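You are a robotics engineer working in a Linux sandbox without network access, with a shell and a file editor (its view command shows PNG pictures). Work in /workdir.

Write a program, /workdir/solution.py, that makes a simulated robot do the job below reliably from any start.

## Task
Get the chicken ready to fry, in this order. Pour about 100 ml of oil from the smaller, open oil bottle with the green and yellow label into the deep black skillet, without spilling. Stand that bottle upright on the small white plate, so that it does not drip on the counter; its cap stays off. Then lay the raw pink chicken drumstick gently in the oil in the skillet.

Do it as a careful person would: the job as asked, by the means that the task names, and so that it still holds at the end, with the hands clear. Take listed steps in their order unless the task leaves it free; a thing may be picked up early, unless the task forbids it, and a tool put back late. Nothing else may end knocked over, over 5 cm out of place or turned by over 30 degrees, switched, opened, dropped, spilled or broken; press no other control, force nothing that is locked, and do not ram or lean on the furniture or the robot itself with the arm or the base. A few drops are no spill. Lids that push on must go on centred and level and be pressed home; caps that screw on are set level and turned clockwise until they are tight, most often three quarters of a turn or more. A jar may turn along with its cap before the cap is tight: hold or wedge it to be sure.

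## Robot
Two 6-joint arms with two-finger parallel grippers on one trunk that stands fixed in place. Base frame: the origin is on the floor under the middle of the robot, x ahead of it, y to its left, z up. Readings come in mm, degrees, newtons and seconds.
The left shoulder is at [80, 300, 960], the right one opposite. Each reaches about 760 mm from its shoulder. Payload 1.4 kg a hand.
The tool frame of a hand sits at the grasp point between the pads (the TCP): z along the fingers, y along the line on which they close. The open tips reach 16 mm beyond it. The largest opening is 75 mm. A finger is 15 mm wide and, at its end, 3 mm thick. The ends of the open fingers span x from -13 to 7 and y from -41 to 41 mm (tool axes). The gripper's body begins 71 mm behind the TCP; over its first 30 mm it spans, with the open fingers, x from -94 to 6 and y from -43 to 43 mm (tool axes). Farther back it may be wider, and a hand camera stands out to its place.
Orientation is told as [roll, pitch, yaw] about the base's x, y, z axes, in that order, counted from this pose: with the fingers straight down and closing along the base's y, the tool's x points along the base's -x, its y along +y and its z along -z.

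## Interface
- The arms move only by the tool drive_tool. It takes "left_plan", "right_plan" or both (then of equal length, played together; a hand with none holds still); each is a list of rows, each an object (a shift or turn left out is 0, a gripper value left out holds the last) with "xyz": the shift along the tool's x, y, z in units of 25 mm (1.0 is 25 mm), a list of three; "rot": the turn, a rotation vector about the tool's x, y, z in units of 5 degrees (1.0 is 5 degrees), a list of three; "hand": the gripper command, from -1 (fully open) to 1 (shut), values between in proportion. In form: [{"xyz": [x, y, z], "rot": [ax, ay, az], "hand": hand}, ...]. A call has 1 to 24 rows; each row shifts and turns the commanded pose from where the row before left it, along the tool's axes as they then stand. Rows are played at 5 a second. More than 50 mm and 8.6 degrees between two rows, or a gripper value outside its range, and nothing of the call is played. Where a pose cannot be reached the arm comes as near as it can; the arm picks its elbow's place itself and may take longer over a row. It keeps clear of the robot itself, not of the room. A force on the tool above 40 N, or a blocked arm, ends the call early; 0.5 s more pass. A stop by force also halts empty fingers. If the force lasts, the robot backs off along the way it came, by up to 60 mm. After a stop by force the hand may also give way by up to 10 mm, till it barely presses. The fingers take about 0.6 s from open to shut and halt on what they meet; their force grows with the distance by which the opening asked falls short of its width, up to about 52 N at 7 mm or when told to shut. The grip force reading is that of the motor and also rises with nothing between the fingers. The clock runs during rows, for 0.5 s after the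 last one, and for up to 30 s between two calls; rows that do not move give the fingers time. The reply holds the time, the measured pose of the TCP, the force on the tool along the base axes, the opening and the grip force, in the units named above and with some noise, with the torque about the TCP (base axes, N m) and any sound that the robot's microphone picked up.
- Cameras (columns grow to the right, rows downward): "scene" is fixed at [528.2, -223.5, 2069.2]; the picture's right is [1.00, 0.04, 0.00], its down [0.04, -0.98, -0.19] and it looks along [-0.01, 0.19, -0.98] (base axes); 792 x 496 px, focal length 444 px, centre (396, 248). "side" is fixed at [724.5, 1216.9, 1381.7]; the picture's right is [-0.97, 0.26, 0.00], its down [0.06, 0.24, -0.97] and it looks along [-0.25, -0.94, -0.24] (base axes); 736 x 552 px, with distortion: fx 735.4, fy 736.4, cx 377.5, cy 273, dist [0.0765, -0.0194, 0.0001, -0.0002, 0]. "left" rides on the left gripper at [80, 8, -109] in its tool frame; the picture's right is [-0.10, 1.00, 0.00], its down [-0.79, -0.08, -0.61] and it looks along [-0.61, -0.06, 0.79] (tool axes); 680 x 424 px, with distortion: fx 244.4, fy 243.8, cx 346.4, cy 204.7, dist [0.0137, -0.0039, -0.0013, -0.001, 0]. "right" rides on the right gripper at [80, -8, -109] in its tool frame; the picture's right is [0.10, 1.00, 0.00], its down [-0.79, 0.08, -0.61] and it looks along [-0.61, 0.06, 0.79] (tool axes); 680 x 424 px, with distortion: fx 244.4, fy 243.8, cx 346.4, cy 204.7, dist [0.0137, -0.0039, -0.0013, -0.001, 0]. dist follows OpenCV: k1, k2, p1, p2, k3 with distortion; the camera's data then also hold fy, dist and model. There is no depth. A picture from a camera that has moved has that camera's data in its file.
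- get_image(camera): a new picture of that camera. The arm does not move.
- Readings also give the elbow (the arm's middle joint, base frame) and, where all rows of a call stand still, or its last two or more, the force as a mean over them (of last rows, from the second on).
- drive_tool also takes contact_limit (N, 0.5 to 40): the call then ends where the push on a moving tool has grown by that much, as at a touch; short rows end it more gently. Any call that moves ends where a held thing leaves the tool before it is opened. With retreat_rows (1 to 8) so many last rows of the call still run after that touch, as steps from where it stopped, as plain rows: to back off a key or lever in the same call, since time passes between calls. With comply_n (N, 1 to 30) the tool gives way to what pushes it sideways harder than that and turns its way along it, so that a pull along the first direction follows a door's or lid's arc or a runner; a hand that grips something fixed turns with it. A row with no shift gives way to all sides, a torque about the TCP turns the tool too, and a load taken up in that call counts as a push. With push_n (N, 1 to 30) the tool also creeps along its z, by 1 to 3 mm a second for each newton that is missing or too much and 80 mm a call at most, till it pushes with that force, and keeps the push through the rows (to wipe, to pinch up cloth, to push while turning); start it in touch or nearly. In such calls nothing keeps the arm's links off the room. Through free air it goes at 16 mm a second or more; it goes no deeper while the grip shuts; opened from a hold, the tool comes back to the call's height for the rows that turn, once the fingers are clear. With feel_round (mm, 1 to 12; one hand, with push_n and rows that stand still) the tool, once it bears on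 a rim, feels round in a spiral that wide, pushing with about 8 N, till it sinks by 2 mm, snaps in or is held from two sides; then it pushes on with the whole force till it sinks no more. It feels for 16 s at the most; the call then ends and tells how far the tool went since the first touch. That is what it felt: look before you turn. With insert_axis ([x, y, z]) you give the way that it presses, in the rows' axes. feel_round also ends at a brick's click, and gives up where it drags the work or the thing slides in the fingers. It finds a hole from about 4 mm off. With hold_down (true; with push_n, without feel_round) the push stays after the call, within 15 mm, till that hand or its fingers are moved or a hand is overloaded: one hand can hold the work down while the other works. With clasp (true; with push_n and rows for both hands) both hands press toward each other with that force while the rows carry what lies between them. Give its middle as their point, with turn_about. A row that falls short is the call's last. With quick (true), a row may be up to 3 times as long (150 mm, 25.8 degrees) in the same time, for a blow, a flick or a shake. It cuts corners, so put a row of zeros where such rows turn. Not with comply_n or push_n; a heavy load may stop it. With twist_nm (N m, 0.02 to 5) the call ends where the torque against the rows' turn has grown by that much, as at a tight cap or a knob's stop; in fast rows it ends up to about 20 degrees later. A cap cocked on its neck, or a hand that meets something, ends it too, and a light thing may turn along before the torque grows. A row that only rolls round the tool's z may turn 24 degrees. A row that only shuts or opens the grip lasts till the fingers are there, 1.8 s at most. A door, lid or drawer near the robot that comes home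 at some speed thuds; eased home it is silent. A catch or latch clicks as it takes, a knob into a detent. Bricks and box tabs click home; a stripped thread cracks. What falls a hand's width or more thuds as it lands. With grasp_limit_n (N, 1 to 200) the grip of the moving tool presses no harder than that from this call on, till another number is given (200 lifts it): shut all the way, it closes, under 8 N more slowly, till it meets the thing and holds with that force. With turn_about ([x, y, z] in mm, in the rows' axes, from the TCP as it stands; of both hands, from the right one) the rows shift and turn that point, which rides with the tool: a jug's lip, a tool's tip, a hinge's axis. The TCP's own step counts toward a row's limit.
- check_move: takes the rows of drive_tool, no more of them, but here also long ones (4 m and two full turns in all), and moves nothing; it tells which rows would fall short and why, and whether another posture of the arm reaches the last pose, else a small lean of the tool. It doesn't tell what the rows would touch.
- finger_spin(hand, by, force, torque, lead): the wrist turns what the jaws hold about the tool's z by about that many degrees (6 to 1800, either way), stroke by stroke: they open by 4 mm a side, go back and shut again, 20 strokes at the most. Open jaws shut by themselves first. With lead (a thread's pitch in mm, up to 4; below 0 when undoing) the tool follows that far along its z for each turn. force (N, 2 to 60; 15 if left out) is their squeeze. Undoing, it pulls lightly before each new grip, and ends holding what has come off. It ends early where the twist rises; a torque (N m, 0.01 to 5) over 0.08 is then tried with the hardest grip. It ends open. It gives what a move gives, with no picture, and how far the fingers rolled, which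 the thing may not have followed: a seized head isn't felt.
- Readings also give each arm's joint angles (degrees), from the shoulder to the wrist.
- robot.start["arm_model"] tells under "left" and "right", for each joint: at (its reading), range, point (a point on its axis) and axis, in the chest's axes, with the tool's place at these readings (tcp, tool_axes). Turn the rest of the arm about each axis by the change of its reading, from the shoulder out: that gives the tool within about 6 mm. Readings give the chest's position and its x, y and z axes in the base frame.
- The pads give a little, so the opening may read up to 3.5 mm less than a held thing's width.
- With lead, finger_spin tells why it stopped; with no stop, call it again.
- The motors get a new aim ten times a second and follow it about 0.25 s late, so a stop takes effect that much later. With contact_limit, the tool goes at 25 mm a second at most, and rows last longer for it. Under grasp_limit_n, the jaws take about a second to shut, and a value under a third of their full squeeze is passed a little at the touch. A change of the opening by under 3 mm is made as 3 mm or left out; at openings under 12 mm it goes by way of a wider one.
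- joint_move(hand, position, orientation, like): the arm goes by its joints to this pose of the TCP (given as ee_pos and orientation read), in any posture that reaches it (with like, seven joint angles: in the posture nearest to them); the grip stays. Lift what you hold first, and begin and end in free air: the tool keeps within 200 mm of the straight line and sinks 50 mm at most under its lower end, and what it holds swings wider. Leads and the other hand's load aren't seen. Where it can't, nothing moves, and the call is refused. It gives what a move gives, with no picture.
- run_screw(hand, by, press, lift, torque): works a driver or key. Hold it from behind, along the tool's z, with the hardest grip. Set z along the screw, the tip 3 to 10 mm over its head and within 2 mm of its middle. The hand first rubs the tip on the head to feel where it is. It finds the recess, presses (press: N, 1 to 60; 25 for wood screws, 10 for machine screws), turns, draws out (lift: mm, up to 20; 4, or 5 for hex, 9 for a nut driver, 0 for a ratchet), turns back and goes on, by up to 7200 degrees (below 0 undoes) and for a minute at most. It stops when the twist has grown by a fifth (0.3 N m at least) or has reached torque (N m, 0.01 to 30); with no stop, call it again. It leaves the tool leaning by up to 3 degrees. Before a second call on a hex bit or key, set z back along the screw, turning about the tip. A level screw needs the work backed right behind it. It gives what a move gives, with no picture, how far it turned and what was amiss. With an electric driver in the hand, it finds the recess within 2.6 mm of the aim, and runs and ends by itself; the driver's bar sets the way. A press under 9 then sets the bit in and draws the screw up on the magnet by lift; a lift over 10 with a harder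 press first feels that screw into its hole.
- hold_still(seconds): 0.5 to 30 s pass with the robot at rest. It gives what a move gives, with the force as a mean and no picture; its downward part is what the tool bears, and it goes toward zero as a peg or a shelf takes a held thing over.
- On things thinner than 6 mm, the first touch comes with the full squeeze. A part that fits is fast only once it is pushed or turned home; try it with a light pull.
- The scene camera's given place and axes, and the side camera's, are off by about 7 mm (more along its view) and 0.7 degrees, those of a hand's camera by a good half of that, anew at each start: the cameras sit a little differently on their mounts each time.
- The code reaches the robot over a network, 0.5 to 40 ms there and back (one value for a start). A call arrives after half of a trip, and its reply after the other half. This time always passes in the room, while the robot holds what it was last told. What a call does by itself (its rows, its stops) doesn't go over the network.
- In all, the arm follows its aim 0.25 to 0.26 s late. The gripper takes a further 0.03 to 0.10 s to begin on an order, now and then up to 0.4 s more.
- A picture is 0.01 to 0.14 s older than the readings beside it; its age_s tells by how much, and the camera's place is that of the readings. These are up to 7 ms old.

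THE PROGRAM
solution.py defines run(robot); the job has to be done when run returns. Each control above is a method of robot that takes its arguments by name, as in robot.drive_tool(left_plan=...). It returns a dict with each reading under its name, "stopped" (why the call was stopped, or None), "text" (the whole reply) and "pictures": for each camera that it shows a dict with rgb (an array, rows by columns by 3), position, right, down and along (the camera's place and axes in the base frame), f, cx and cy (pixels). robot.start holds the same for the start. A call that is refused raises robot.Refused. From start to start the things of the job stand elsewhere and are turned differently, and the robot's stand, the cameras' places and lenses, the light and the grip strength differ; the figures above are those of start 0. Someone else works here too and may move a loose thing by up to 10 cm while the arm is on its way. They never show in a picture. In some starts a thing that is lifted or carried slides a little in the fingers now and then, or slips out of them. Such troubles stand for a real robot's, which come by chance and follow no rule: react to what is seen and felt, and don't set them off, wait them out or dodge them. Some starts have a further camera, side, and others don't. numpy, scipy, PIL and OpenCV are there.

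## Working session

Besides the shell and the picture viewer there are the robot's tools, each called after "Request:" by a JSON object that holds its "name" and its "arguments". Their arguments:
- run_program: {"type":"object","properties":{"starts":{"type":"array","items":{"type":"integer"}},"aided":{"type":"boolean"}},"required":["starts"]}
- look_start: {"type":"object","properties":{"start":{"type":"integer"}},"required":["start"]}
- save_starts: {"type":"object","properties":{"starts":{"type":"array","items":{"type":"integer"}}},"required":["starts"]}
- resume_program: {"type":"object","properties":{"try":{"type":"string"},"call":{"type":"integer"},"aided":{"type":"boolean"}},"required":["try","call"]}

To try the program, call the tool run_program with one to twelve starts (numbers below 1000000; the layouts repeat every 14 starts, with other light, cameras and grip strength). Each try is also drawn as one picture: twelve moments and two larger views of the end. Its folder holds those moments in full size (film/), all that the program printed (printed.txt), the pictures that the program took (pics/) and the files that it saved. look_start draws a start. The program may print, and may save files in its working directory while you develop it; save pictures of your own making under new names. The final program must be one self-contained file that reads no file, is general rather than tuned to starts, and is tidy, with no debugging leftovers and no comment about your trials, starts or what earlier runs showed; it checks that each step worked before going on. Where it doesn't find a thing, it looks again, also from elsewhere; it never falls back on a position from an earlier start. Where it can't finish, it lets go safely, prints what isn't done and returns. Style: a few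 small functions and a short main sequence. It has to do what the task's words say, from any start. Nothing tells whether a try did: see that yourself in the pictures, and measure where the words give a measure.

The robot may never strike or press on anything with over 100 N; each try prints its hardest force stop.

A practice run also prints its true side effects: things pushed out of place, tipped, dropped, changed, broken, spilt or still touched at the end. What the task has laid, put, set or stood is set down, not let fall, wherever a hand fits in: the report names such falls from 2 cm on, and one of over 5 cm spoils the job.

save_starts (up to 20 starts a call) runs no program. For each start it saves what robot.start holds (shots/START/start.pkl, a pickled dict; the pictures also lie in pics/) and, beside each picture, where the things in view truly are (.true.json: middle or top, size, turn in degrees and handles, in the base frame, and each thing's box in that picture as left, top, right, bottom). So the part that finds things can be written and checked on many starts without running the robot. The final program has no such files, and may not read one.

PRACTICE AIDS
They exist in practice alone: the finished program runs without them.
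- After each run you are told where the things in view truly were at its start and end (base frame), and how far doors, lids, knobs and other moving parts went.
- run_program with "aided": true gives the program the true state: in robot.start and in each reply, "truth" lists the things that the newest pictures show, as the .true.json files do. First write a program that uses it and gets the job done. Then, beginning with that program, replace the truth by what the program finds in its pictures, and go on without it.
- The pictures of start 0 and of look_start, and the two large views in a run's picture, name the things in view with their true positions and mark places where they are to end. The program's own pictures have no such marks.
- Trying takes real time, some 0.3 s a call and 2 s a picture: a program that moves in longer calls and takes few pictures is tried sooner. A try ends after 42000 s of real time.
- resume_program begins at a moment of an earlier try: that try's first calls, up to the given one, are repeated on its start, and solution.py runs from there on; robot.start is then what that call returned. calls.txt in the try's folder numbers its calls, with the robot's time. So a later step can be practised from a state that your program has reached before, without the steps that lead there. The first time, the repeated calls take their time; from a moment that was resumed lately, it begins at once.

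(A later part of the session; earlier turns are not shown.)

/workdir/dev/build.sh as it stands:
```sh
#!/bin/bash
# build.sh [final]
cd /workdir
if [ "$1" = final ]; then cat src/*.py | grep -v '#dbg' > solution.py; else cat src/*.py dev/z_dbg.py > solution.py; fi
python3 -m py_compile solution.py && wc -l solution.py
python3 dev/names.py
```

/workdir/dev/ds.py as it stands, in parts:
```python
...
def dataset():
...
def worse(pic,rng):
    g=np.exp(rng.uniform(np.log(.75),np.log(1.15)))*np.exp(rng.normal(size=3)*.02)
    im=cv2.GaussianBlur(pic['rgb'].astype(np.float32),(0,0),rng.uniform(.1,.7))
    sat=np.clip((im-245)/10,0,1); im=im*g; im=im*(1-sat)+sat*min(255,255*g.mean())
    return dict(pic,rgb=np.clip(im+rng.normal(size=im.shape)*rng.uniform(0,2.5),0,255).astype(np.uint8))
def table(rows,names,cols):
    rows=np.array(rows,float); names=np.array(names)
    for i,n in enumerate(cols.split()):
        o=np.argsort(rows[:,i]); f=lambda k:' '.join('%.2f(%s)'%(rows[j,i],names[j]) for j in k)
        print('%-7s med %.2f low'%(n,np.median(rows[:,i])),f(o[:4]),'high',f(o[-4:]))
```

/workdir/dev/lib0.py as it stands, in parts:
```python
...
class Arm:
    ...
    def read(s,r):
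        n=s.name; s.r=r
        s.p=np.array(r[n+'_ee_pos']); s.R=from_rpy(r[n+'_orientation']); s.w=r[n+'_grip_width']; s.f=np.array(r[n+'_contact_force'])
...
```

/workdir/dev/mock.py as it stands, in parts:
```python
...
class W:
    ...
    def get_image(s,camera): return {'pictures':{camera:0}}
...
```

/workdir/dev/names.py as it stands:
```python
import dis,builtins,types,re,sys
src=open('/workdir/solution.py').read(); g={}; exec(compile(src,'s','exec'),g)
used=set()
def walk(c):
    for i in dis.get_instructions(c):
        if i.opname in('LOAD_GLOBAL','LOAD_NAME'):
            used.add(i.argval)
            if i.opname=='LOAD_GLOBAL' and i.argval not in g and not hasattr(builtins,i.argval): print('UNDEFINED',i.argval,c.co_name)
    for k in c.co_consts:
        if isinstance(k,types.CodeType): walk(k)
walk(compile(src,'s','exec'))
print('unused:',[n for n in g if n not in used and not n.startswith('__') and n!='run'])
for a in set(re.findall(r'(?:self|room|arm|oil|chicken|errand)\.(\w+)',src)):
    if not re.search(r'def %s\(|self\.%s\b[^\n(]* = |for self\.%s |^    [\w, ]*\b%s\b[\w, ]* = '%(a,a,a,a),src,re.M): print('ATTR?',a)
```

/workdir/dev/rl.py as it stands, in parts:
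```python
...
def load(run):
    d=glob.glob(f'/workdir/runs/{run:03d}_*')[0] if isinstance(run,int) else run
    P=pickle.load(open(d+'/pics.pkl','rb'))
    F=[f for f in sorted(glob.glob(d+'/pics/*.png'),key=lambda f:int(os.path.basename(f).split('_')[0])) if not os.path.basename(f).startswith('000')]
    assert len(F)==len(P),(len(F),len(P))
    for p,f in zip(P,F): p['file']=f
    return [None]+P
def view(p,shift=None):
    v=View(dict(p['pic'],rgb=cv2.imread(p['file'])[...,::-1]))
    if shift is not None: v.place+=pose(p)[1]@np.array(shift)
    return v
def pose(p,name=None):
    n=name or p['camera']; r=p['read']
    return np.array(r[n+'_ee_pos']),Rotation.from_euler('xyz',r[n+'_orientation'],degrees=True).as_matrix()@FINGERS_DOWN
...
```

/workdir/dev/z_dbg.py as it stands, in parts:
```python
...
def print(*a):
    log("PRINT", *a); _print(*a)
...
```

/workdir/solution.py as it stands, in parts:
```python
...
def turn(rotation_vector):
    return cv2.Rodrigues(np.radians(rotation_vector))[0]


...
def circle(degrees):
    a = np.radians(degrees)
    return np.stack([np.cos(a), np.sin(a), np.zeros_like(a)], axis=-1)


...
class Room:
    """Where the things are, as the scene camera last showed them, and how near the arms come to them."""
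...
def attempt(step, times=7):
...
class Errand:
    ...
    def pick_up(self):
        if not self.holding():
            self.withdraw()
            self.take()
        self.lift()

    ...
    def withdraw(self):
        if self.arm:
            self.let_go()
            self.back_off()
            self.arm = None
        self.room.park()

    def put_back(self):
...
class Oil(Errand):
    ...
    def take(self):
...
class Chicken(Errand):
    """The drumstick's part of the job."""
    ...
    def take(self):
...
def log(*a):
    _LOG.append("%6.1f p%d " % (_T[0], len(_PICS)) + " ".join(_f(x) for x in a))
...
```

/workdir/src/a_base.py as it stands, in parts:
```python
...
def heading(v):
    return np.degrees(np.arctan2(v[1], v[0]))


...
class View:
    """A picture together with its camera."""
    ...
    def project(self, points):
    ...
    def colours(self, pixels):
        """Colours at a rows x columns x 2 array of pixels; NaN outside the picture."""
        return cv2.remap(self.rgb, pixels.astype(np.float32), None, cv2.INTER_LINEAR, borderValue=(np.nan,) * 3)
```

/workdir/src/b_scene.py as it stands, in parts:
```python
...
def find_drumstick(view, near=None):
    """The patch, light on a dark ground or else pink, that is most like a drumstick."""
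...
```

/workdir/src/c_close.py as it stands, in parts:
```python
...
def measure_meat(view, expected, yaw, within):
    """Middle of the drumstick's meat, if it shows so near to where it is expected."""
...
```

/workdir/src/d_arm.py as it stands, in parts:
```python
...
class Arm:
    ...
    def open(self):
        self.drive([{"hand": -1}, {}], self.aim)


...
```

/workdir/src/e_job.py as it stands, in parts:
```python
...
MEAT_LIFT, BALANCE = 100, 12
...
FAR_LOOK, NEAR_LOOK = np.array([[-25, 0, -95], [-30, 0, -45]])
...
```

```bash
cd /workdir; cat runs/031_start311/log.txt | cut -c1-220; ls runs/031_start311/pics | grep png | tr '\n' ' '
```

```text
   0.0 p3 TRUTH survey (drumstick (470.0 254.0 930.0) 4.0 157) (tray (499.0 326.0 929.0) 91.0 0)
   0.0 p3 drumstick off centre [-97.5 264.5 0.0]
   0.0 p5 TRUTH survey (drumstick (470.0 254.0 930.0) 4.0 157) (tray (499.0 326.0 929.0) 91.0 0)
   0.0 p5 meat grip left (55 0 0)
 163.5 p6 watch skillet [0.0 0.0 0.0]
 163.5 p6 watch drumstick [-0.1 -0.1 0.0]
 165.0 p7 watch skillet [0.0 0.0 0.0]
 165.0 p7 watch drumstick None
 165.0 p8 camera 98.3 [-6.8 -4.2 5.4]
 165.0 p8 meat met (59 67 69 69 69 69)
 165.0 p8 sight [3.7 1.2 5.4] -0.7
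 167.9 p9 meat met (69 69 69 69 71 71)
 167.9 p9 sight [-2.0 0.3 -1.3] -0.7
 167.9 p9 shift [1.8 1.5 0.0]
 167.9 p10 rim 147.3 30.0 [-0.0 -1.0 0.0]
 177.0 p10 nudge over [-0.1 0.5 20.2]
 178.7 p10 nudge down [0.7 -0.8 5.4]
 181.5 p10 nudge end [1.3 28.6 1.5]
 182.8 p10 PRINT lay: the drumstick lay too near the tray's rim for a finger to pass
 189.4 p12 TRUTH survey (drumstick (475.0 276.0 930.0) -11.0 157) (tray (499.0 327.0 929.0) 91.0 0)
 189.4 p12 drumstick off centre [-92.7 292.4 0.0]
 189.4 p14 TRUTH survey (drumstick (475.0 276.0 930.0) -11.0 157) (tray (499.0 327.0 929.0) 91.0 0)
 189.4 p14 meat grip left (55 12 0)
 193.1 p15 watch skillet [0.0 0.0 0.0]
 193.1 p15 watch drumstick [0.0 0.0 0.0]
 194.6 p16 watch skillet [0.0 0.0 0.0]
 194.6 p16 watch drumstick [9.4 -2.9 0.0]
 194.6 p17 meat met (41 41 80 80 80 88)
 194.6 p17 sight [3.5 2.3 3.2] -15.8
 197.3 p18 meat met (86 88 88 88 88 90)
 197.3 p18 sight [-3.5 -0.3 0.2] -15.8
 197.3 p18 shift [1.8 3.6 0.0]
 197.3 p19 rim 158.3 63.0 [-0.3 -1.0 0.0]
 205.4 p19 holding 43.7 [464.1 277.9 948.8]
 209.1 p19 laying ease 23.4
 215.7 p20 watch skillet [0.0 0.0 0.0]
 215.7 p20 over [535.3 30.1 948.8]
 217.3 p21 holding 43.7 [527.0 33.9 1048.6]
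 224.3 p21 down [3.4 -1.8 3.1] [0.0 -0.0 -4.0]
 236.3 p23 TRUTH survey (drumstick (543.0 21.0 931.0) -55.0 165) (tray (500.0 327.0 929.0) 91.0 0)
 236.3 p23 drumstick off centre [-15.7 50.7 0.0]
177_scene.png 178_scene.png 179_scene.png 180_scene.png 181_scene.png 184_scene.png 186_scene.png 187_left.png 189_left.png 190_left.png 203_scene.png 204_scene.png 205_scene.png 206_scene.png 209_scene.png 211_scene.png 212_left.png 214_left.png 215_left.png 227_scene.png 228_left.png 240_scene.png 241_scene.png 
```

View /workdir/runs/031_start311/film.png

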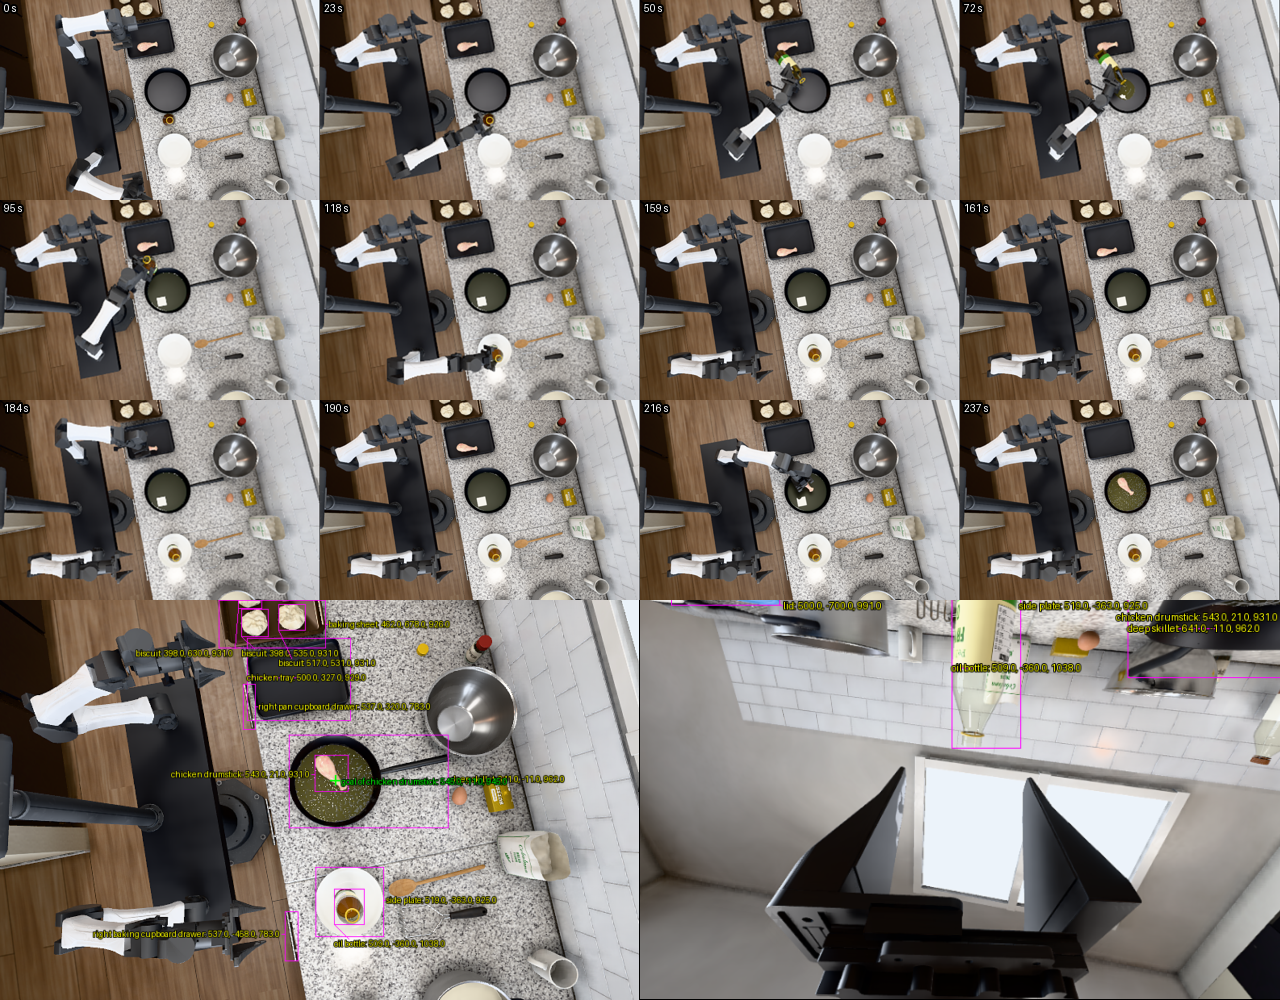

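```bash
cd /workdir; cat > dev/rim_tail.py <<'E'


def _truth(robot, tag):
    T = robot.get_image(camera="scene").get("truth") or []
    T = T.get("things", []) if isinstance(T, dict) else T
    T = {t["name"]: t for t in T}
    d, t = T.get("chicken drumstick"), T.get("chicken tray")
    if d and t:
        meat = np.array(d["centre"]) - 24 * circle(d["yaw"])
        local = (meat - t["centre"]) @ turn(Z * t["yaw"])
        log("TRUTH", tag, "gap", 105 - abs(local[0]), "drum", d["centre"], d["yaw"], d["tilt"], "tray", t["centre"], t["yaw"], t["tilt"])
    else:
        log("TRUTH", tag, d and d["centre"], t and t["centre"])
_rim = measure_rim
def _run(robot):
    global measure_rim
    room = Room(robot); chicken = Chicken(room)
    seed = int(abs(robot.start["left_ee_pos"][0] * 10 + robot.start["right_ee_pos"][1] * 10))
    nudge = chicken.nudge
    def toward_rim(want):
        global measure_rim
        gap = [0]
        def fake(*a):
            gap[0], outward = _rim(*a)
            return (0, -outward) if gap[0] < 99 else (0, circle(a[2] + 90))
        measure_rim = fake
        chicken.nudge = lambda meat, way, axes: nudge(meat + way * np.clip(min(gap[0], 70) - want - 27, -20, 4), way, axes)
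        try:
            chicken.withdraw(); chicken.take()
        except Again as e:
            log("setup", want, e)
        measure_rim, chicken.nudge = _rim, nudge
        chicken.withdraw(); _truth(robot, "set up")
    def pick():
        chicken.withdraw(); _truth(robot, "before pick"); chicken.pick_up()
    toward_rim((30, 38, 43, 48)[seed % 4])
    attempt(pick); _truth(robot, "lifted"); chicken.put_back(); _truth(robot, "put back")
    for _ in range(seed % 3): next(chicken.detours)
    toward_rim((43, 48, 30, 33)[seed % 4])
    attempt(chicken.lay); _truth(robot, "end")
E
dev/build.sh; cat dev/rim_tail.py >> solution.py; python3 -m py_compile solution.py
```

```text
1181 solution.py
unused: []
```

Request:
{"name": "run_program", "arguments": {"starts": [0,2,9,11,12,13], "aided": true}}

```text
start 0: the program ran to its end; ended at 164 s after 110 calls; force stops 0; side effects: none; picture: runs/032_start0/film.png
truly, at the start (base frame, mm): oil bottle middle [492.0, -184.0, 1031.0], turned -31.0 degrees; deep skillet middle [691.0, 39.0, 962.0], turned 0.0 degrees; side plate middle [514.0, -379.0, 925.0], turned 104.0 degrees; chicken drumstick middle [532.0, 337.0, 938.0], turned 0.0 degrees; chicken tray middle [550.0, 380.0, 929.0], turned 90.0 degrees; right pan cupboard drawer middle [587.0, 370.0, 783.0], slid to 0.0 (shut 0.0, open 360.0); right baking cupboard drawer middle [587.0, -408.0, 783.0], slid to 0.0 (shut 0.0, open 360.0); biscuit middle [448.0, 585.0, 931.0]; biscuit middle [567.0, 581.0, 931.0]; left baking cupboard drawer middle [587.0, -33.0, 783.0], slid to 0.0 (shut 0.0, open 360.0); biscuit middle [448.0, 680.0, 931.0]; sour cream tub middle [550.0, -650.0, 954.0], turned 0.0 degrees; lid middle [550.0,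 -650.0, 991.0], turned 0.0 degrees
truly, at the end (base frame, mm): oil bottle middle [492.0, -184.0, 1031.0], turned -31.0 degrees; deep skillet middle [691.0, 39.0, 962.0], turned 0.0 degrees; side plate middle [514.0, -379.0, 925.0], turned 104.0 degrees; chicken drumstick middle [557.0, 45.0, 939.0], turned -31.0 degrees; chicken tray middle [552.0, 382.0, 929.0], turned 90.0 degrees; biscuit middle [448.0, 585.0, 931.0]; lid middle [550.0, -650.0, 991.0], turned 0.0 degrees; biscuit middle [567.0, 581.0, 931.0]; biscuit middle [448.0, 680.0, 931.0]
truly, parts that move: right pan cupboard drawer slides from 0 (shut) to 360 (open) mm: 0 at the start, 0 to 0 on the way, 0 at the end; right baking cupboard drawer slides from 0 (shut) to 360 (open) mm: 0 at the start, 0 to 0 on the way, 0 at the end; left baking cupboard drawer slides from 0 (shut) to 360 (open) mm: 0 at the start, 0 to 0 on the way, 0 at the end

start 2: the program ran to its end; ended at 190 s after 130 calls; force stops 0; side effects: none; picture: runs/032_start2/film.png
truly, at the start (base frame, mm): oil bottle middle [565.0, -179.0, 1031.0], turned 0.0 degrees; deep skillet middle [570.0, 61.0, 962.0], turned -176.0 degrees; side plate middle [535.0, -362.0, 925.0], turned -153.0 degrees; chicken drumstick middle [532.0, 287.0, 938.0], turned 0.0 degrees; chicken tray middle [550.0, 330.0, 929.0], turned 90.0 degrees; biscuit middle [448.0, 535.0, 931.0]; right pan cupboard drawer middle [587.0, 320.0, 783.0], slid to 0.0 (shut 0.0, open 360.0); right baking cupboard drawer middle [587.0, -458.0, 783.0], slid to 0.0 (shut 0.0, open 360.0); biscuit middle [567.0, 531.0, 931.0]; biscuit middle [448.0, 630.0, 931.0]; left baking cupboard drawer middle [587.0, -83.0, 783.0], slid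 to 0.0 (shut 0.0, open 360.0); biscuit middle [564.0, 628.0, 931.0]; baking sheet middle [512.0, 678.0, 926.0], turned -1.0 degrees
truly, at the end (base frame, mm): oil bottle middle [565.0, -179.0, 1031.0], turned 0.0 degrees; deep skillet middle [570.0, 61.0, 962.0], turned -176.0 degrees; side plate middle [535.0, -362.0, 925.0], turned -153.0 degrees; chicken drumstick middle [644.0, 94.0, 939.0], turned -43.0 degrees; biscuit middle [448.0, 535.0, 931.0]; chicken tray middle [549.0, 333.0, 929.0], turned 90.0 degrees; biscuit middle [448.0, 630.0, 931.0]; biscuit middle [567.0, 531.0, 931.0]
truly, parts that move: right pan cupboard drawer slides from 0 (shut) to 360 (open) mm: 0 at the start, 0 to 0 on the way, 0 at the end; right baking cupboard drawer slides from 0 (shut) to 360 (open) mm: 0 at the start, 0 to 0 on the way, 0 at the end; left baking cupboard drawer slides from 0 (shut) to 360 (open) mm: 0 at the start, 0 to 0 on the way, 0 at the end
pick: stopped in row 6 (left hand): the held thing left the tool; the commanded pose is now the measured one

start 9: the program ran to its end; ended at 181 s after 127 calls; force stops 0; side effects: none; picture: runs/032_start9/film.png
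truly, at the start (base frame, mm): oil bottle middle [515.0, -129.0, 1031.0], turned 0.0 degrees; deep skillet middle [641.0, 39.0, 962.0], turned 0.0 degrees; side plate middle [479.0, -322.0, 925.0], turned -66.0 degrees; chicken drumstick middle [482.0, 337.0, 938.0], turned 0.0 degrees; chicken tray middle [500.0, 380.0, 929.0], turned 90.0 degrees; biscuit middle [398.0, 585.0, 931.0]; lid middle [500.0, -650.0, 991.0], turned 0.0 degrees; sour cream tub middle [500.0, -650.0, 954.0], turned 0.0 degrees; right pan cupboard drawer middle [537.0, 370.0, 783.0], slid to 0.0 (shut 0.0, open 360.0); biscuit middle [517.0, 581.0, 931.0]; right baking cupboard drawer middle [537.0, -408.0, 783.0], slid to 0.0 (shut 0.0, open 360.0); biscuit middle [398.0, 680.0, 931.0]; biscuit middle [514.0, 678.0, 931.0]
truly, at the end (base frame, mm): oil bottle middle [515.0, -129.0, 1031.0], turned 0.0 degrees; deep skillet middle [641.0, 39.0, 962.0], turned 0.0 degrees; side plate middle [479.0, -322.0, 925.0], turned -66.0 degrees; chicken drumstick middle [527.0, 41.0, 939.0], turned -32.0 degrees; chicken tray middle [502.0, 374.0, 929.0], turned 90.0 degrees; biscuit middle [398.0, 585.0, 931.0]; biscuit middle [517.0, 581.0, 931.0]; lid middle [500.0, -650.0, 991.0], turned 0.0 degrees; biscuit middle [398.0, 680.0, 931.0]; sour cream tub middle [500.0, -650.0, 954.0], turned 0.0 degrees; right baking cupboard drawer middle [537.0, -408.0, 783.0], slid to 0.0 (shut 0.0, open 360.0); right pan cupboard drawer middle [537.0, 370.0, 783.0], slid to 0.0 (shut 0.0, open 360.0)
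truly, parts that move: right pan cupboard drawer slides from 0 (shut) to 360 (open) mm: 0 at the start, 0 to 0 on the way, 0 at the end; right baking cupboard drawer slides from 0 (shut) to 360 (open) mm: 0 at the start, 0 to 0 on the way, 0 at the end; left baking cupboard drawer slides from 0 (shut) to 360 (open) mm: 0 at the start, 0 to 0 on the way, 0 at the end
lay: the drumstick lay too near the tray's rim for a finger to pass

start 11: the program ran to its end; ended at 194 s after 137 calls; force stops 0; side effects: none; picture: runs/032_start11/film.png
truly, at the start (base frame, mm): oil bottle middle [561.0, 309.0, 1031.0], turned 45.0 degrees; deep skillet middle [531.0, 516.0, 962.0], turned 45.0 degrees; side plate middle [705.0, 144.0, 925.0], turned -116.0 degrees; chicken drumstick middle [209.0, 614.0, 938.0], turned 45.0 degrees; chicken tray middle [191.0, 658.0, 929.0], turned 135.0 degrees; right pan cupboard drawer middle [224.0, 677.0, 783.0], slid to 0.0 (shut 0.0, open 360.0); left baking cupboard drawer middle [509.0, 392.0, 783.0], slid to 0.0 (shut 0.0, open 360.0); biscuit middle [-26.0, 730.0, 931.0]; biscuit middle [61.0, 811.0, 931.0]
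truly, at the end (base frame, mm): oil bottle middle [561.0, 309.0, 1031.0], turned 45.0 degrees; deep skillet middle [531.0, 516.0, 962.0], turned 45.0 degrees; side plate middle [705.0, 144.0, 925.0], turned -116.0 degrees; chicken drumstick middle [419.0, 465.0, 939.0], turned 1.0 degrees; chicken tray middle [192.0, 665.0, 929.0], turned 135.0 degrees; left baking cupboard drawer middle [509.0, 392.0, 783.0], slid to 0.0 (shut 0.0, open 360.0)
truly, parts that move: right pan cupboard drawer slides from 0 (shut) to 360 (open) mm: 0 at the start, 0 to 0 on the way, 0 at the end; left baking cupboard drawer slides from 0 (shut) to 360 (open) mm: 0 at the start, 0 to 0 on the way, 0 at the end
pick: the drumstick lay too near the tray's rim for a finger to pass

start 12: the program ran to its end; ended at 195 s after 135 calls; force stops 0; side effects: none; picture: runs/032_start12/film.png
truly, at the start (base frame, mm): oil bottle middle [309.0, -561.0, 1031.0], turned -45.0 degrees; deep skillet middle [516.0, -531.0, 962.0], turned -45.0 degrees; side plate middle [128.0, -650.0, 925.0], turned 103.0 degrees; chicken drumstick middle [614.0, -209.0, 938.0], turned -45.0 degrees; left baking cupboard drawer middle [392.0, -509.0, 783.0], slid to 0.0 (shut 0.0, open 360.0); wooden spoon middle [382.0, -877.0, 923.0], turned 138.0 degrees; potato masher middle [297.0, -948.0, 945.0], turned 131.0 degrees
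truly, at the end (base frame, mm): oil bottle middle [309.0, -561.0, 1031.0], turned -45.0 degrees; deep skillet middle [516.0, -531.0, 962.0], turned -45.0 degrees; side plate middle [128.0, -650.0, 925.0], turned 103.0 degrees; chicken drumstick middle [427.0, -448.0, 939.0], turned -28.0 degrees; left baking cupboard drawer middle [392.0, -509.0, 783.0], slid to 0.0 (shut 0.0, open 360.0); chicken tray middle [657.0, -195.0, 929.0], turned 46.0 degrees
truly, parts that move: left baking cupboard drawer slides from 0 (shut) to 360 (open) mm: 0 at the start, 0 to 0 on the way, 0 at the end; right pan cupboard drawer slides from 0 (shut) to 360 (open) mm: 0 at the start, 0 to 0 on the way, 0 at the end; left pan cupboard drawer slides from 0 (shut) to 360 (open) mm: 0 at the start, 0 to 0 on the way, 0 at the end
pick: the drumstick lay too near the tray's rim for a finger to pass

start 13: the program ran to its end; ended at 170 s after 118 calls; force stops 0; side effects: none; picture: runs/032_start13/film.png
truly, at the start (base frame, mm): oil bottle middle [704.0, -155.0, 1031.0], turned 8.0 degrees; deep skillet middle [741.0, 39.0, 962.0], turned 0.0 degrees; side plate middle [580.0, -352.0, 925.0], turned 140.0 degrees; chicken drumstick middle [582.0, 337.0, 938.0], turned 0.0 degrees; chicken tray middle [600.0, 380.0, 929.0], turned 90.0 degrees; biscuit middle [498.0, 585.0, 931.0]; right pan cupboard drawer middle [637.0, 370.0, 783.0], slid to 0.0 (shut 0.0, open 360.0); right baking cupboard drawer middle [637.0, -408.0, 783.0], slid to 0.0 (shut 0.0, open 360.0); biscuit middle [617.0, 581.0, 931.0]; biscuit middle [498.0, 680.0, 931.0]; left baking cupboard drawer middle [637.0, -33.0, 783.0], slid to 0.0 (shut 0.0, open 360.0)
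truly, at the end (base frame, mm): oil bottle middle [704.0, -155.0, 1031.0], turned 8.0 degrees; deep skillet middle [741.0, 39.0, 962.0], turned 0.0 degrees; side plate middle [580.0, -352.0, 925.0], turned 140.0 degrees; chicken drumstick middle [634.0, 68.0, 939.0], turned -44.0 degrees; biscuit middle [498.0, 585.0, 931.0]; chicken tray middle [607.0, 373.0, 929.0], turned 90.0 degrees
truly, parts that move: right pan cupboard drawer slides from 0 (shut) to 360 (open) mm: 0 at the start, 0 to 0 on the way, 0 at the end; right baking cupboard drawer slides from 0 (shut) to 360 (open) mm: 0 at the start, 0 to 0 on the way, 0 at the end; left baking cupboard drawer slides from 0 (shut) to 360 (open) mm: 0 at the start, 0 to 0 on the way, 0 at the end
```

```bash
cd /workdir; for s in 0 2 9 11 12 13; do echo == $s; grep -E "TRUTH (set|lif|put)| rim |nudge (down|end)|meat grip|holding|PRINT|REPLY" runs/032_start$s/log.txt | sed 's/\.0\b//g' | awk '!/holding/ || !seen[$4]++' | cut -c8-130; done
```

```text
== 0
p1 meat grip left (55 0 0)
p6 rim 161.3 62 [0 -1 0]
p6 nudge down [-0.8 0.3 4.5]
p6 nudge end [1.5 -28.1 3.3]
p6 setup 48 the drumstick lay too near the tray's rim for a finger to pass
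p7 TRUTH set up gap 52.2 drum (535 331 938) 9 0 tray (550 380 929) 90 0
p9 meat grip left (50 12 0)
4 rim 155.6 50 [0.2 -1 0]
p14 holding 45.8 [517.9 337.8 929.2]
p15 TRUTH lifted gap 59.3 drum (535 338 1037) 4 0 tray (550 382 929) 90 0
p16 TRUTH put back gap 60.3 drum (536 338 938) 4 0 tray (550 381 929) 90 0
p17 meat grip left (50 -12 0)
p22 rim 172 54 [0.1 -1 0]
p22 nudge down [-0.2 0.6 6.9]
2 nudge end [3.1 -28.6 3.5]
p22 setup 33 the drumstick lay too near the tray's rim for a finger to pass
p23 TRUTH set up gap 47.4 drum (540 332 938) 21 0 tray (551 381 929) 90 0
p25 meat grip left (50 0 0)
p30 rim 102.1 52 [0.4 -0.9 0]
p30 holding 46 [530.2 338.5 923.9]
== 2
p1 meat grip left (45 0 0)
p6 rim 122.7 55 [0 -1 0]
p6 nudge down [1.6 0.5 4.8]
p6 nudge end [2.2 -27.8 3.9]
p6 setup 30 the drumstick lay too near the tray's rim for a finger to pass
p7 TRUTH set up gap 46.4 drum (537 280 938) 21 0 tray (550 330 929) 90 0
p9 meat grip left (45 12 0)
p14 rim 81.2 49 [0.4 -0.9 0]
p14 holding 44.5 [514.9 282.5 946.1]
p14 REPLY stopped in row 6 (left hand): the held thing left the tool; the commanded pose is now the measured one stopped in
p14 PRINT pick: stopped in row 6 (left hand): the held thing left the tool; the commanded pose is now the measured one
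p16 meat grip left (45 -12 0)
p21 rim 111.5 55 [0.3 -0.9 0]
p21 holding 46.6 [512.4 289 932.7]
p22 TRUTH lifted gap 55.8 drum (529 289 1036) 15 3 tray (549 332 929) 90 0
p22 holding 45.9 [513.3 289.3 1032.8]
p23 TRUTH put back gap 56.8 drum (532 290 938) 15 0 tray (549 332 929) 90 0
p24 meat grip left (45 -12 0)
p29 rim 129.7 57 [0.3 -1 0]
p29 nudge down [-0.5 0.9 5.5]
p29 nudge end [6.4 -26.5 2.8]
p29 setup 43 the drumstick lay too near the tray's rim for a finger to pass
0 TRUTH set up gap 50.2 drum (535 287 938) 24 0 tray (550 332 929) 90 0
2 meat grip left (45 12 0)
p37 rim 64.5 55 [0.5 -0.9 0]
p37 holding 44.9 [516 283.5 943.3]
p39 holding 45.2 [618.3 111.5 1047.2]
== 9
p1 meat grip left (60 0 0)
p6 rim 148.1 62 [0.1 -1 0]
p6 nudge down [3.4 1.6 6.8]
p6 nudge end [3.3 -27.9 3.6]
p6 setup 30 the drumstick lay too near the tray's rim for a finger to pass
p7 TRUTH set up gap 36.6 drum (489 323 938) 31 0 tray (500 379 929) 90 0
p9 meat grip left (50 12 0)
p14 rim 49.7 49 [0.6 -0.8 0]
p14 holding 43.5 [476.9 323.7 938.6]
p15 TRUTH lifted gap 38.7 drum (483 328 1033) 28 0 tray (494 383 929) 90 0
p16 TRUTH put back gap 42.5 drum (491 323 938) 26 0 tray (502 375 929) 90 0
p17 meat grip left (55 12 0)
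p22 rim 42.2 49 [0.5 -0.9 0]
p22 nudge down [-1.7 0.6 2]
p22 nudge end [12.3 -24.2 3.2]
p22 setup 43 the drumstick lay too near the tray's rim for a finger to pass
p23 TRUTH set up gap 38.6 drum (493 321 938) 31 0 tray (502 375 929) 90 0
p25 meat grip left (60 -12 0)
p30 rim 98.4 40 [0.6 -0.8 0]
p30 nudge down [1.6 -1.1 1.7]
p30 nudge end [-13.4 21.6 -3.5]
p30 PRINT lay: the drumstick lay too near the tray's rim for a finger to pass
p32 meat grip left (55 0 0)
p37 rim 159.4 56 [0.2 -1 0]
p37 holding 46.9 [475.4 328.4 940.7]
9 holding 46.7 [508.3 52.7 1040.9]
== 11
p1 meat grip left (65 0 0)
p7 rim 142.7 62 [0.8 -0.7 0]
p7 nudge down [-0.2 -1.1 2.3]
p7 nudge end [21 -17.7 1.4]
p7 setup 38 the drumstick lay too near the tray's rim for a finger to pass
 TRUTH set up gap 41.6 drum (222 610 938) 65 0 tray (191 657 929) 135 0
0 meat grip left (60 12 0)
p16 rim 54.4 41 [0.9 -0.4 0]
p16 nudge down [2 2.1 5.2]
6 nudge end [-26.2 11.8 1.5]
p16 PRINT pick: the drumstick lay too near the tray's rim for a finger to pass
p18 meat grip left (55 -12 0)
p24 rim 177.1 66 [0.7 -0.7 0]
p24 holding 45.6 [182 625 949.2]
p25 TRUTH lifted gap 73.9 drum (206 622 1037) 40 1 tray (194 657 929) 135 0
p26 TRUTH put back gap 71.7 drum (204 630 938) 40 0 tray (189 665 929) 135 0
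p27 meat grip left (55 -12 0)
p33 rim 169.2 69 [0.7 -0.7 0]
p33 nudge down [0.1 1.3 0.1]
p33 nudge end [20.9 -20.9 -5]
3 setup 48 the drumstick lay too near the tray's rim for a finger to pass
p34 TRUTH set up gap 48.3 drum (219 623 938) 59 0 tray (189 665 929) 135 0
p36 meat grip left (65 0 0)
p42 rim 121.2 50 [0.9 -0.4 0]
p42 holding 47.2 [194.1 627.2 944.9]
== 12
p1 meat grip right (60 24 0)
p7 rim 118.5 59 [-0.7 -0.7 0]
p7 nudge down [0.8 -0.1 -5.2]
 nudge end [-18.3 -17.9 -5.7]
p7 setup 38 the drumstick lay too near the tray's rim for a finger to pass
p8 TRUTH set up gap 38 drum (607 -221 938) -21 0 tray (658 -191 929) 45 0
p10 meat grip right (55 12 0)
p16 rim 62 36 [-0.3 -1 0]
p16 nudge down [0.5 -0.1 1.7]
6 nudge end [9.2 25.9 11.6]
p16 PRINT pick: the drumstick lay too near the tray's rim for a finger to pass
p18 meat grip right (50 12 0)
p24 rim 142.7 58 [-0.6 -0.8 0]
p24 holding 44.2 [607.2 -197.4 953.4]
p25 TRUTH lifted gap 35.5 drum (596 -211 1033) -36 1 tray (664 -186 929) 45 0
p26 TRUTH put back gap 54.6 drum (614 -216 938) -36 0 tray (660 -196 929) 45 0
p27 meat grip right (50 12 0)
p33 rim 145.5 53 [-0.5 -0.8 0]
p33 nudge down [0 -0.2 -9.7]
p33 nudge end [-16.6 -21.9 -8.7]
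p33 setup 48 the drumstick lay too near the tray's rim for a finger to pass
p34 TRUTH set up gap 44.4 drum (614 -223 938) -23 0 tray (660 -196 929) 45 0
p36 meat grip right (50 0 0)
p42 rim 84.7 48 [-0.4 -0.9 0]
p42 holding 46.5 [607.8 -207 948.9]
p44 holding 45.4 [409.4 -447 1048.3]
== 13
p1 meat grip left (45 -12 0)
p7 rim 159.8 59 [0 -1 0]
p7 nudge down [-0 -0.8 1.3]
p7 nudge end [1.9 -28.6 -6.3]
p7 setup 38 the drumstick lay too near the tray's rim for a finger to pass
p8 TRUTH set up gap 41.1 drum (590 327 938) 27 0 tray (600 380 929) 90 0
p10 meat grip left (45 12 0)
p16 rim 40.9 56 [0.5 -0.9 0]
p16 holding 44.3 [577.3 323.1 939.1]
p17 TRUTH lifted gap 42.9 drum (589 328 1037) 25 0 tray (600 380 929) 90 0
p18 TRUTH put back gap 43.5 drum (594 322 938) 26 0 tray (606 373 929) 90 0
p19 meat grip left (45 -12 0)
p25 rim 79.4 47 [0.5 -0.9 0]
p25 nudge down [0.2 0.2 7.3]
5 nudge end [12.3 -24.1 7.2]
p25 setup 48 the drumstick lay too near the tray's rim for a finger to pass
6 TRUTH set up gap 43.1 drum (594 322 938) 27 0 tray (606 373 929) 90 0
8 meat grip left (45 12 0)
p34 rim 42.9 54 [0.5 -0.9 0]
p34 holding 44.6 [579.7 316.4 942.9]
```

```bash
cd /workdir; cat > dev/t_rim.py <<'E'
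exec(open('/workdir/dev/rl.py').read())
import re
def cases():
    out=[]
    for d in sorted(glob.glob('/workdir/runs/03[1-9]_*/log.txt')):
        d=os.path.dirname(d)
        try: P=load(d)
        except AssertionError: continue
        L=open(d+'/log.txt').read().splitlines(); shift={}; sights=[]
        for l in L:
            n=int(re.search(r' p(\d+) ',l).group(1)) if re.search(r' p(\d+) ',l) else 0
            if ' camera ' in l and 'PRINT' not in l: shift[P[n]['camera']]=np.array(re.search(r'\[(.*)\]',l).group(1).split(),float)
            if ' sight ' in l: sights.append((n,float(l.split()[-1])))
            if ' rim ' in l and 'PRINT' not in l and 'setup' not in l:
                (nf,yaw),(nn,_)=sights[-2:]; cam=P[nn]['camera']; T=None
                for k in range(nf,0,-1):
                    t=P[k]['truth'] or []; t=t.get('things',[]) if isinstance(t,dict) else t; t={x['name']:x for x in t}
                    if 'chicken tray' in t and 'chicken drumstick' in t: T=t; break
                if T is None: continue
                dr,tr=T['chicken drumstick'],T['chicken tray']; meat=np.array(dr['centre'])-24*circle(dr['yaw'])
                loc=(meat-tr['centre'])@turn(Z*tr['yaw']); true=(105-abs(loc[0]))/abs(np.cos(np.radians(yaw-tr['yaw']+90)))
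                vs=[view(P[k],shift.get(cam)) for k in (nf,nn)]; ms=[]
                for v,k,look in zip(vs,(nf,nn),(FAR_LOOK,NEAR_LOOK)):
                    pl,R=pose(P[k]); e=pl-R@look-(BALANCE*circle(yaw) if k==nn else 0)
                    ms.append(measure_meat(v,e,yaw,50 if k==nf else 22))
                out.append((d[-11:]+' p%d'%nn,true,yaw,yaw-tr['yaw']+90,[(dict(rgb=v.rgb.astype(np.uint8),place=v.place,axes=v.axes,focal=v.focal,centre=v.centre,dist=v.dist),m) for v,m in zip(vs,ms)]))
    return out
try: C=pickle.load(open('/tmp/rim.pkl','rb'))
except Exception: C=cases(); pickle.dump(C,open('/tmp/rim.pkl','wb'))
def mk(d):
    v=View.__new__(View); v.__dict__.update(d); v.rgb=v.rgb.astype(np.float32); return v
con=[0]
def log(*a):
    if a[0]=='rim': con[0]=a[1]
if __name__=='__main__':
  ims=[]
  for name,true,yaw,skew,vm in C:
    s='%-18s true %3.0f skew %4.0f '%(name,true,skew)
    for d,m in vm:
        if m is None: s+='   none      '; continue
        v=mk(d); g,o=measure_rim(v,m,yaw); s+=' | %3.0f (%+3.0f) c%3.0f'%(g,g-true,con[0])
        if abs(skew)>24:
            im=np.ascontiguousarray(d['rgb'][...,::-1])
            for u in v.project(np.array([m+5*Z+o*t for t in range(0,int(min(g,75))+1,2)])): cv2.circle(im,tuple(int(x) for x in u),1,(0,0,255),-1)
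            ims.append(im[:260,150:550])
    print(s)
  ims=ims[:12]; ims+=[ims[0]*0]*(-len(ims)%4)
  cv2.imwrite('/tmp/m.png',np.vstack([np.hstack(ims[i:i+4]) for i in range(0,len(ims),4)]))
E
rm -f /tmp/rim.pkl; python3 dev/t_rim.py
```

```text
31_start311 p9     true  32 skew   -2  |  31 ( -1) c139 |  30 ( -2) c147
31_start311 p18    true  62 skew  -17  |  65 ( +3) c148 |  64 ( +2) c156
/032_start0 p5     true  62 skew    1  |  62 ( -0) c133 |  61 ( -1) c166
/032_start0 p13    true  53 skew   11  |  53 ( -0) c102 |  51 ( -2) c158
/032_start0 p21    true  61 skew    6  |  58 ( -3) c151 |  58 ( -3) c166
/032_start0 p29    true  51 skew   23  |  49 ( -2) c 66 |  50 ( -1) c101
032_start11 p6     true  61 skew    4  |  62 ( +1) c141 |  61 ( -0) c151
032_start11 p15    true  46 skew   24  |  49 ( +3) c 48 |  41 ( -5) c 63
032_start11 p23    true  70 skew   -1  |  65 ( -5) c183 |  66 ( -4) c172
032_start11 p32    true  72 skew   -2  |  67 ( -5) c181 |  70 ( -2) c168
032_start11 p41    true  51 skew   18  |  50 ( -1) c137 |  50 ( -1) c122
032_start12 p6     true  61 skew    3  |  58 ( -3) c110 |  63 ( +2) c119
032_start12 p15    true  43 skew   27  |  50 ( +7) c 61 |  36 ( -7) c 63
032_start12 p23    true  58 skew   11  |  54 ( -4) c104 |  54 ( -4) c137
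032_start12 p32    true  56 skew   12  |  53 ( -3) c 87 |  53 ( -3) c138
032_start12 p41    true  49 skew   24  |  48 ( -1) c 75 |  48 ( -1) c 87
032_start13 p6     true  62 skew    1  |  59 ( -3) c159 |  59 ( -3) c159
032_start13 p15    true  47 skew   29  |  54 ( +7) c 49 | inf (+inf) c 40
032_start13 p24    true  49 skew   28  |  49 ( -0) c 69 |  45 ( -4) c 79
032_start13 p33    true  49 skew   28  |  55 ( +6) c 57 |  51 ( +2) c 43
/032_start2 p5     true  62 skew    2  |  57 ( -5) c106 |  55 ( -7) c121
/032_start2 p13    true  51 skew   24  |  57 ( +6) c 50 |  49 ( -2) c 81
/032_start2 p20    true  59 skew   18  |  54 ( -5) c110 |  54 ( -5) c111
/032_start2 p28    true  60 skew   18  |  54 ( -6) c107 |  55 ( -5) c137
/032_start2 p36    true  56 skew   27  | inf (+inf) c 40 |  55 ( -1) c 64
/032_start9 p5     true  62 skew    3  |  61 ( -1) c151 |  62 ( -0) c152
/032_start9 p13    true  44 skew   34  |  51 ( +7) c 62 |  49 ( +5) c 54
/032_start9 p21    true  49 skew   30  |  49 ( -0) c 42 |  53 ( +4) c 44
/032_start9 p29    true  47 skew   35  |  42 ( -5) c 81 |  43 ( -4) c 93
/032_start9 p36    true  58 skew   14  |  56 ( -2) c122 |  57 ( -1) c158
```

View /tmp/m.png

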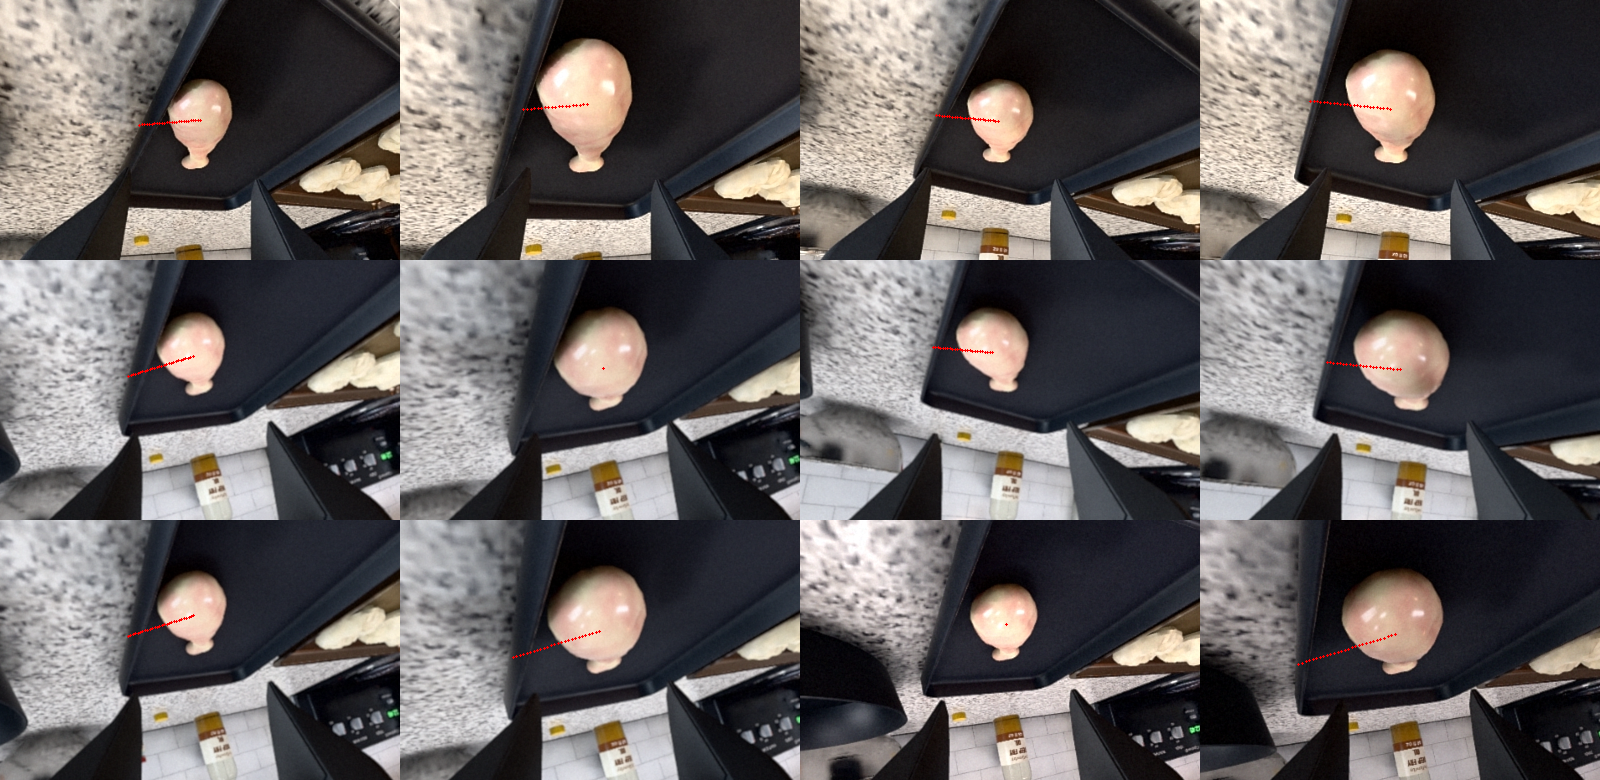

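```bash
cd /workdir; cat > dev/t_rim2.py <<'E'
exec(open('/workdir/dev/ds.py').read())
import re
con=[0]
def log(*a):
    if a[0]=='rim': con[0]=a[1]
def one(v):
    d=find_drumstick(v)
    if d is None: return None
    g,o=measure_rim(v,d.place+23*Z+BALANCE*d.way,heading(d.way)); return g,con[0],d
for d in sorted(glob.glob('/workdir/runs/03[1-9]_*/log.txt')):
    d=os.path.dirname(d); P=load(d); s=d[-11:]
    for l in open(d+'/log.txt'):
        if 'meat grip' in l:
            n=int(re.search(r' p(\d+) ',l).group(1)); t={x['name']:x for x in (lambda t:t.get('things',[]) if isinstance(t,dict) else t)(P[n]['truth'] or [])}
            r=one(view(P[n]))
            if 'chicken tray' not in t: print(d[-11:],n,r[:2]); continue
            dr,tr=t['chicken drumstick'],t['chicken tray']; yaw=dr['yaw']; meat=np.array(dr['centre'])-12*circle(yaw)
            true=(105-abs(((meat-tr['centre'])@turn(Z*tr['yaw']))[0]))/abs(np.cos(np.radians(yaw-tr['yaw']+90)))
            s+=' | %.0f:%+.0f c%.0f s%.0f'%(true,r[0]-true,r[1],yaw-tr['yaw']+90)
    print(s)
for w in (0,1):
    rng=np.random.default_rng(1); rows=[];N=[]
    for n,pic,T in dataset():
        r=one(View(worse(pic,rng) if w else pic))
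        if r: rows.append([min(r[0],99),r[1]]); N.append(n)
    table(rows,N,'gap contrast')
E
time python3 dev/t_rim2.py
```

```text
31_start311 | 33:+4 c84 s3 | 58:+6 c72 s-12
/032_start0 | 62:+9 c126 s0 | 55:+9 c116 s9 | 61:+10 c142 s4 | 55:+11 c125 s21
032_start11 | 61:-1 c88 s0 | 49:-2 c76 s20 | 70:-2 c75 s-5 | 71:-1 c79 s-5 | 53:-2 c76 s14
032_start12 | 61:+8 c103 s0 | 47:+9 c102 s24 | 59:+8 c98 s9 | 57:+9 c95 s9 | 53:+9 c105 s22
032_start13 | 62:+11 c131 s0 | 52:+14 c120 s27 | 54:+14 c124 s26 | 54:+14 c121 s27
/032_start2 | 62:+7 c94 s0 | 54:+10 c99 s21 | 62:+9 c94 s16 | 62:+9 c95 s15 | 60:+10 c96 s24
/032_start9 | 62:+7 c129 s0 | 50:+9 c144 s31 | 53:+9 c130 s26 | 52:+9 c142 s31 | 60:+8 c119 s11Traceback (most recent call last):
  File "/workdir/dev/t_rim2.py", line 23, in <module>
    for n,pic,T in dataset():
                   ~~~~~~~^^
  File "<string>", line 19, in dataset
  File "<string>", line 10, in load
AssertionError: (0, 57)

real	0m8.005s
user	0m6.471s
sys	0m1.017s
```

```bash
cd /workdir; cat > dev/t_rim3.py <<'E'
__name__='x'
exec(open('/workdir/dev/t_rim.py').read())
def scan(view,meat,yaw,steps,skew=np.arange(-45,46,3),half=45):
    gaps, skews = np.arange(26, 76.0), circle(yaw + skew)
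    lines = meat + 5 * Z + np.vstack(skews[:, None] * np.arange(-half+.5, half)[:, None]); out=[]
    for outward in circle(yaw + np.array([-90, 90])):
        inner, outer = (view.colours(view.project(lines + np.outer(gaps + step, outward)[:, None])).mean(axis=2) for step in steps)
        thirds = np.nan_to_num(np.log((outer + 10) / (inner + 10))).reshape(len(gaps), len(skews), 3, -1).mean(axis=3)
        out.append(thirds.min(axis=2).max(axis=1))
    return gaps,np.array(out)
for steps,half in (((-2,2),45),((-3,3),45),((-4,4),45),((-3,3),33),((-4,4),33)):
  for k in (0,1):
    R=[]
    for name,true,yaw,skew,vm in C:
        d,m=vm[k]; true=true+12*np.tan(np.radians(skew))
        gaps,c=scan(mk(d),m+12*circle(yaw),yaw,steps,half=half)
        R.append((gaps[c[0].argmax()]-true,c[0].max(),max(c[1].max(),c[0][gaps<true-13].max(initial=0)),skew))
    R=np.array(R); e=R[:,0]; sk=abs(R[:,3])>20
    print(steps,half,'far near'.split()[k],'err straight %.1f..%.1f skewed %.1f..%.1f'%(e[~sk].min(),e[~sk].max(),e[sk].min(),e[sk].max()),'contrast min',np.sort(R[:,1])[:3].round(2).tolist(),'false',np.sort(R[:,2])[-3:].round(2).tolist())
E
python3 dev/t_rim3.py
```

```text
(-2, 2) 45 far err straight -6.5..3.6 skewed -6.8..12.7 contrast min [0.41, 0.51, 0.53] false [0.12, 0.13, 0.13]
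(-2, 2) 45 near err straight -7.5..1.6 skewed -7.7..9.4 contrast min [0.38, 0.43, 0.48] false [0.15, 0.16, 0.2]
(-3, 3) 45 far err straight -6.5..2.6 skewed -7.8..11.7 contrast min [0.57, 0.66, 0.66] false [0.17, 0.17, 0.18]
(-3, 3) 45 near err straight -8.5..1.6 skewed -6.8..8.4 contrast min [0.51, 0.6, 0.64] false [0.21, 0.22, 0.3]
(-4, 4) 45 far err straight -7.4..2.6 skewed -8.8..12.7 contrast min [0.68, 0.75, 0.82] false [0.19, 0.21, 0.21]
(-4, 4) 45 near err straight -8.5..3.2 skewed -6.8..8.4 contrast min [0.69, 0.74, 0.84] false [0.23, 0.24, 0.36]
(-3, 3) 33 far err straight -6.5..3.6 skewed -8.8..12.7 contrast min [0.58, 0.63, 0.66] false [0.15, 0.16, 0.23]
(-3, 3) 33 near err straight -7.5..2.2 skewed -6.8..8.4 contrast min [0.52, 0.59, 0.61] false [0.19, 0.22, 0.25]
(-4, 4) 33 far err straight -7.5..2.6 skewed -8.8..12.7 contrast min [0.71, 0.74, 0.85] false [0.17, 0.18, 0.29]
(-4, 4) 33 near err straight -8.5..0.6 skewed -6.8..8.4 contrast min [0.64, 0.75, 0.82] false [0.21, 0.24, 0.34]
```

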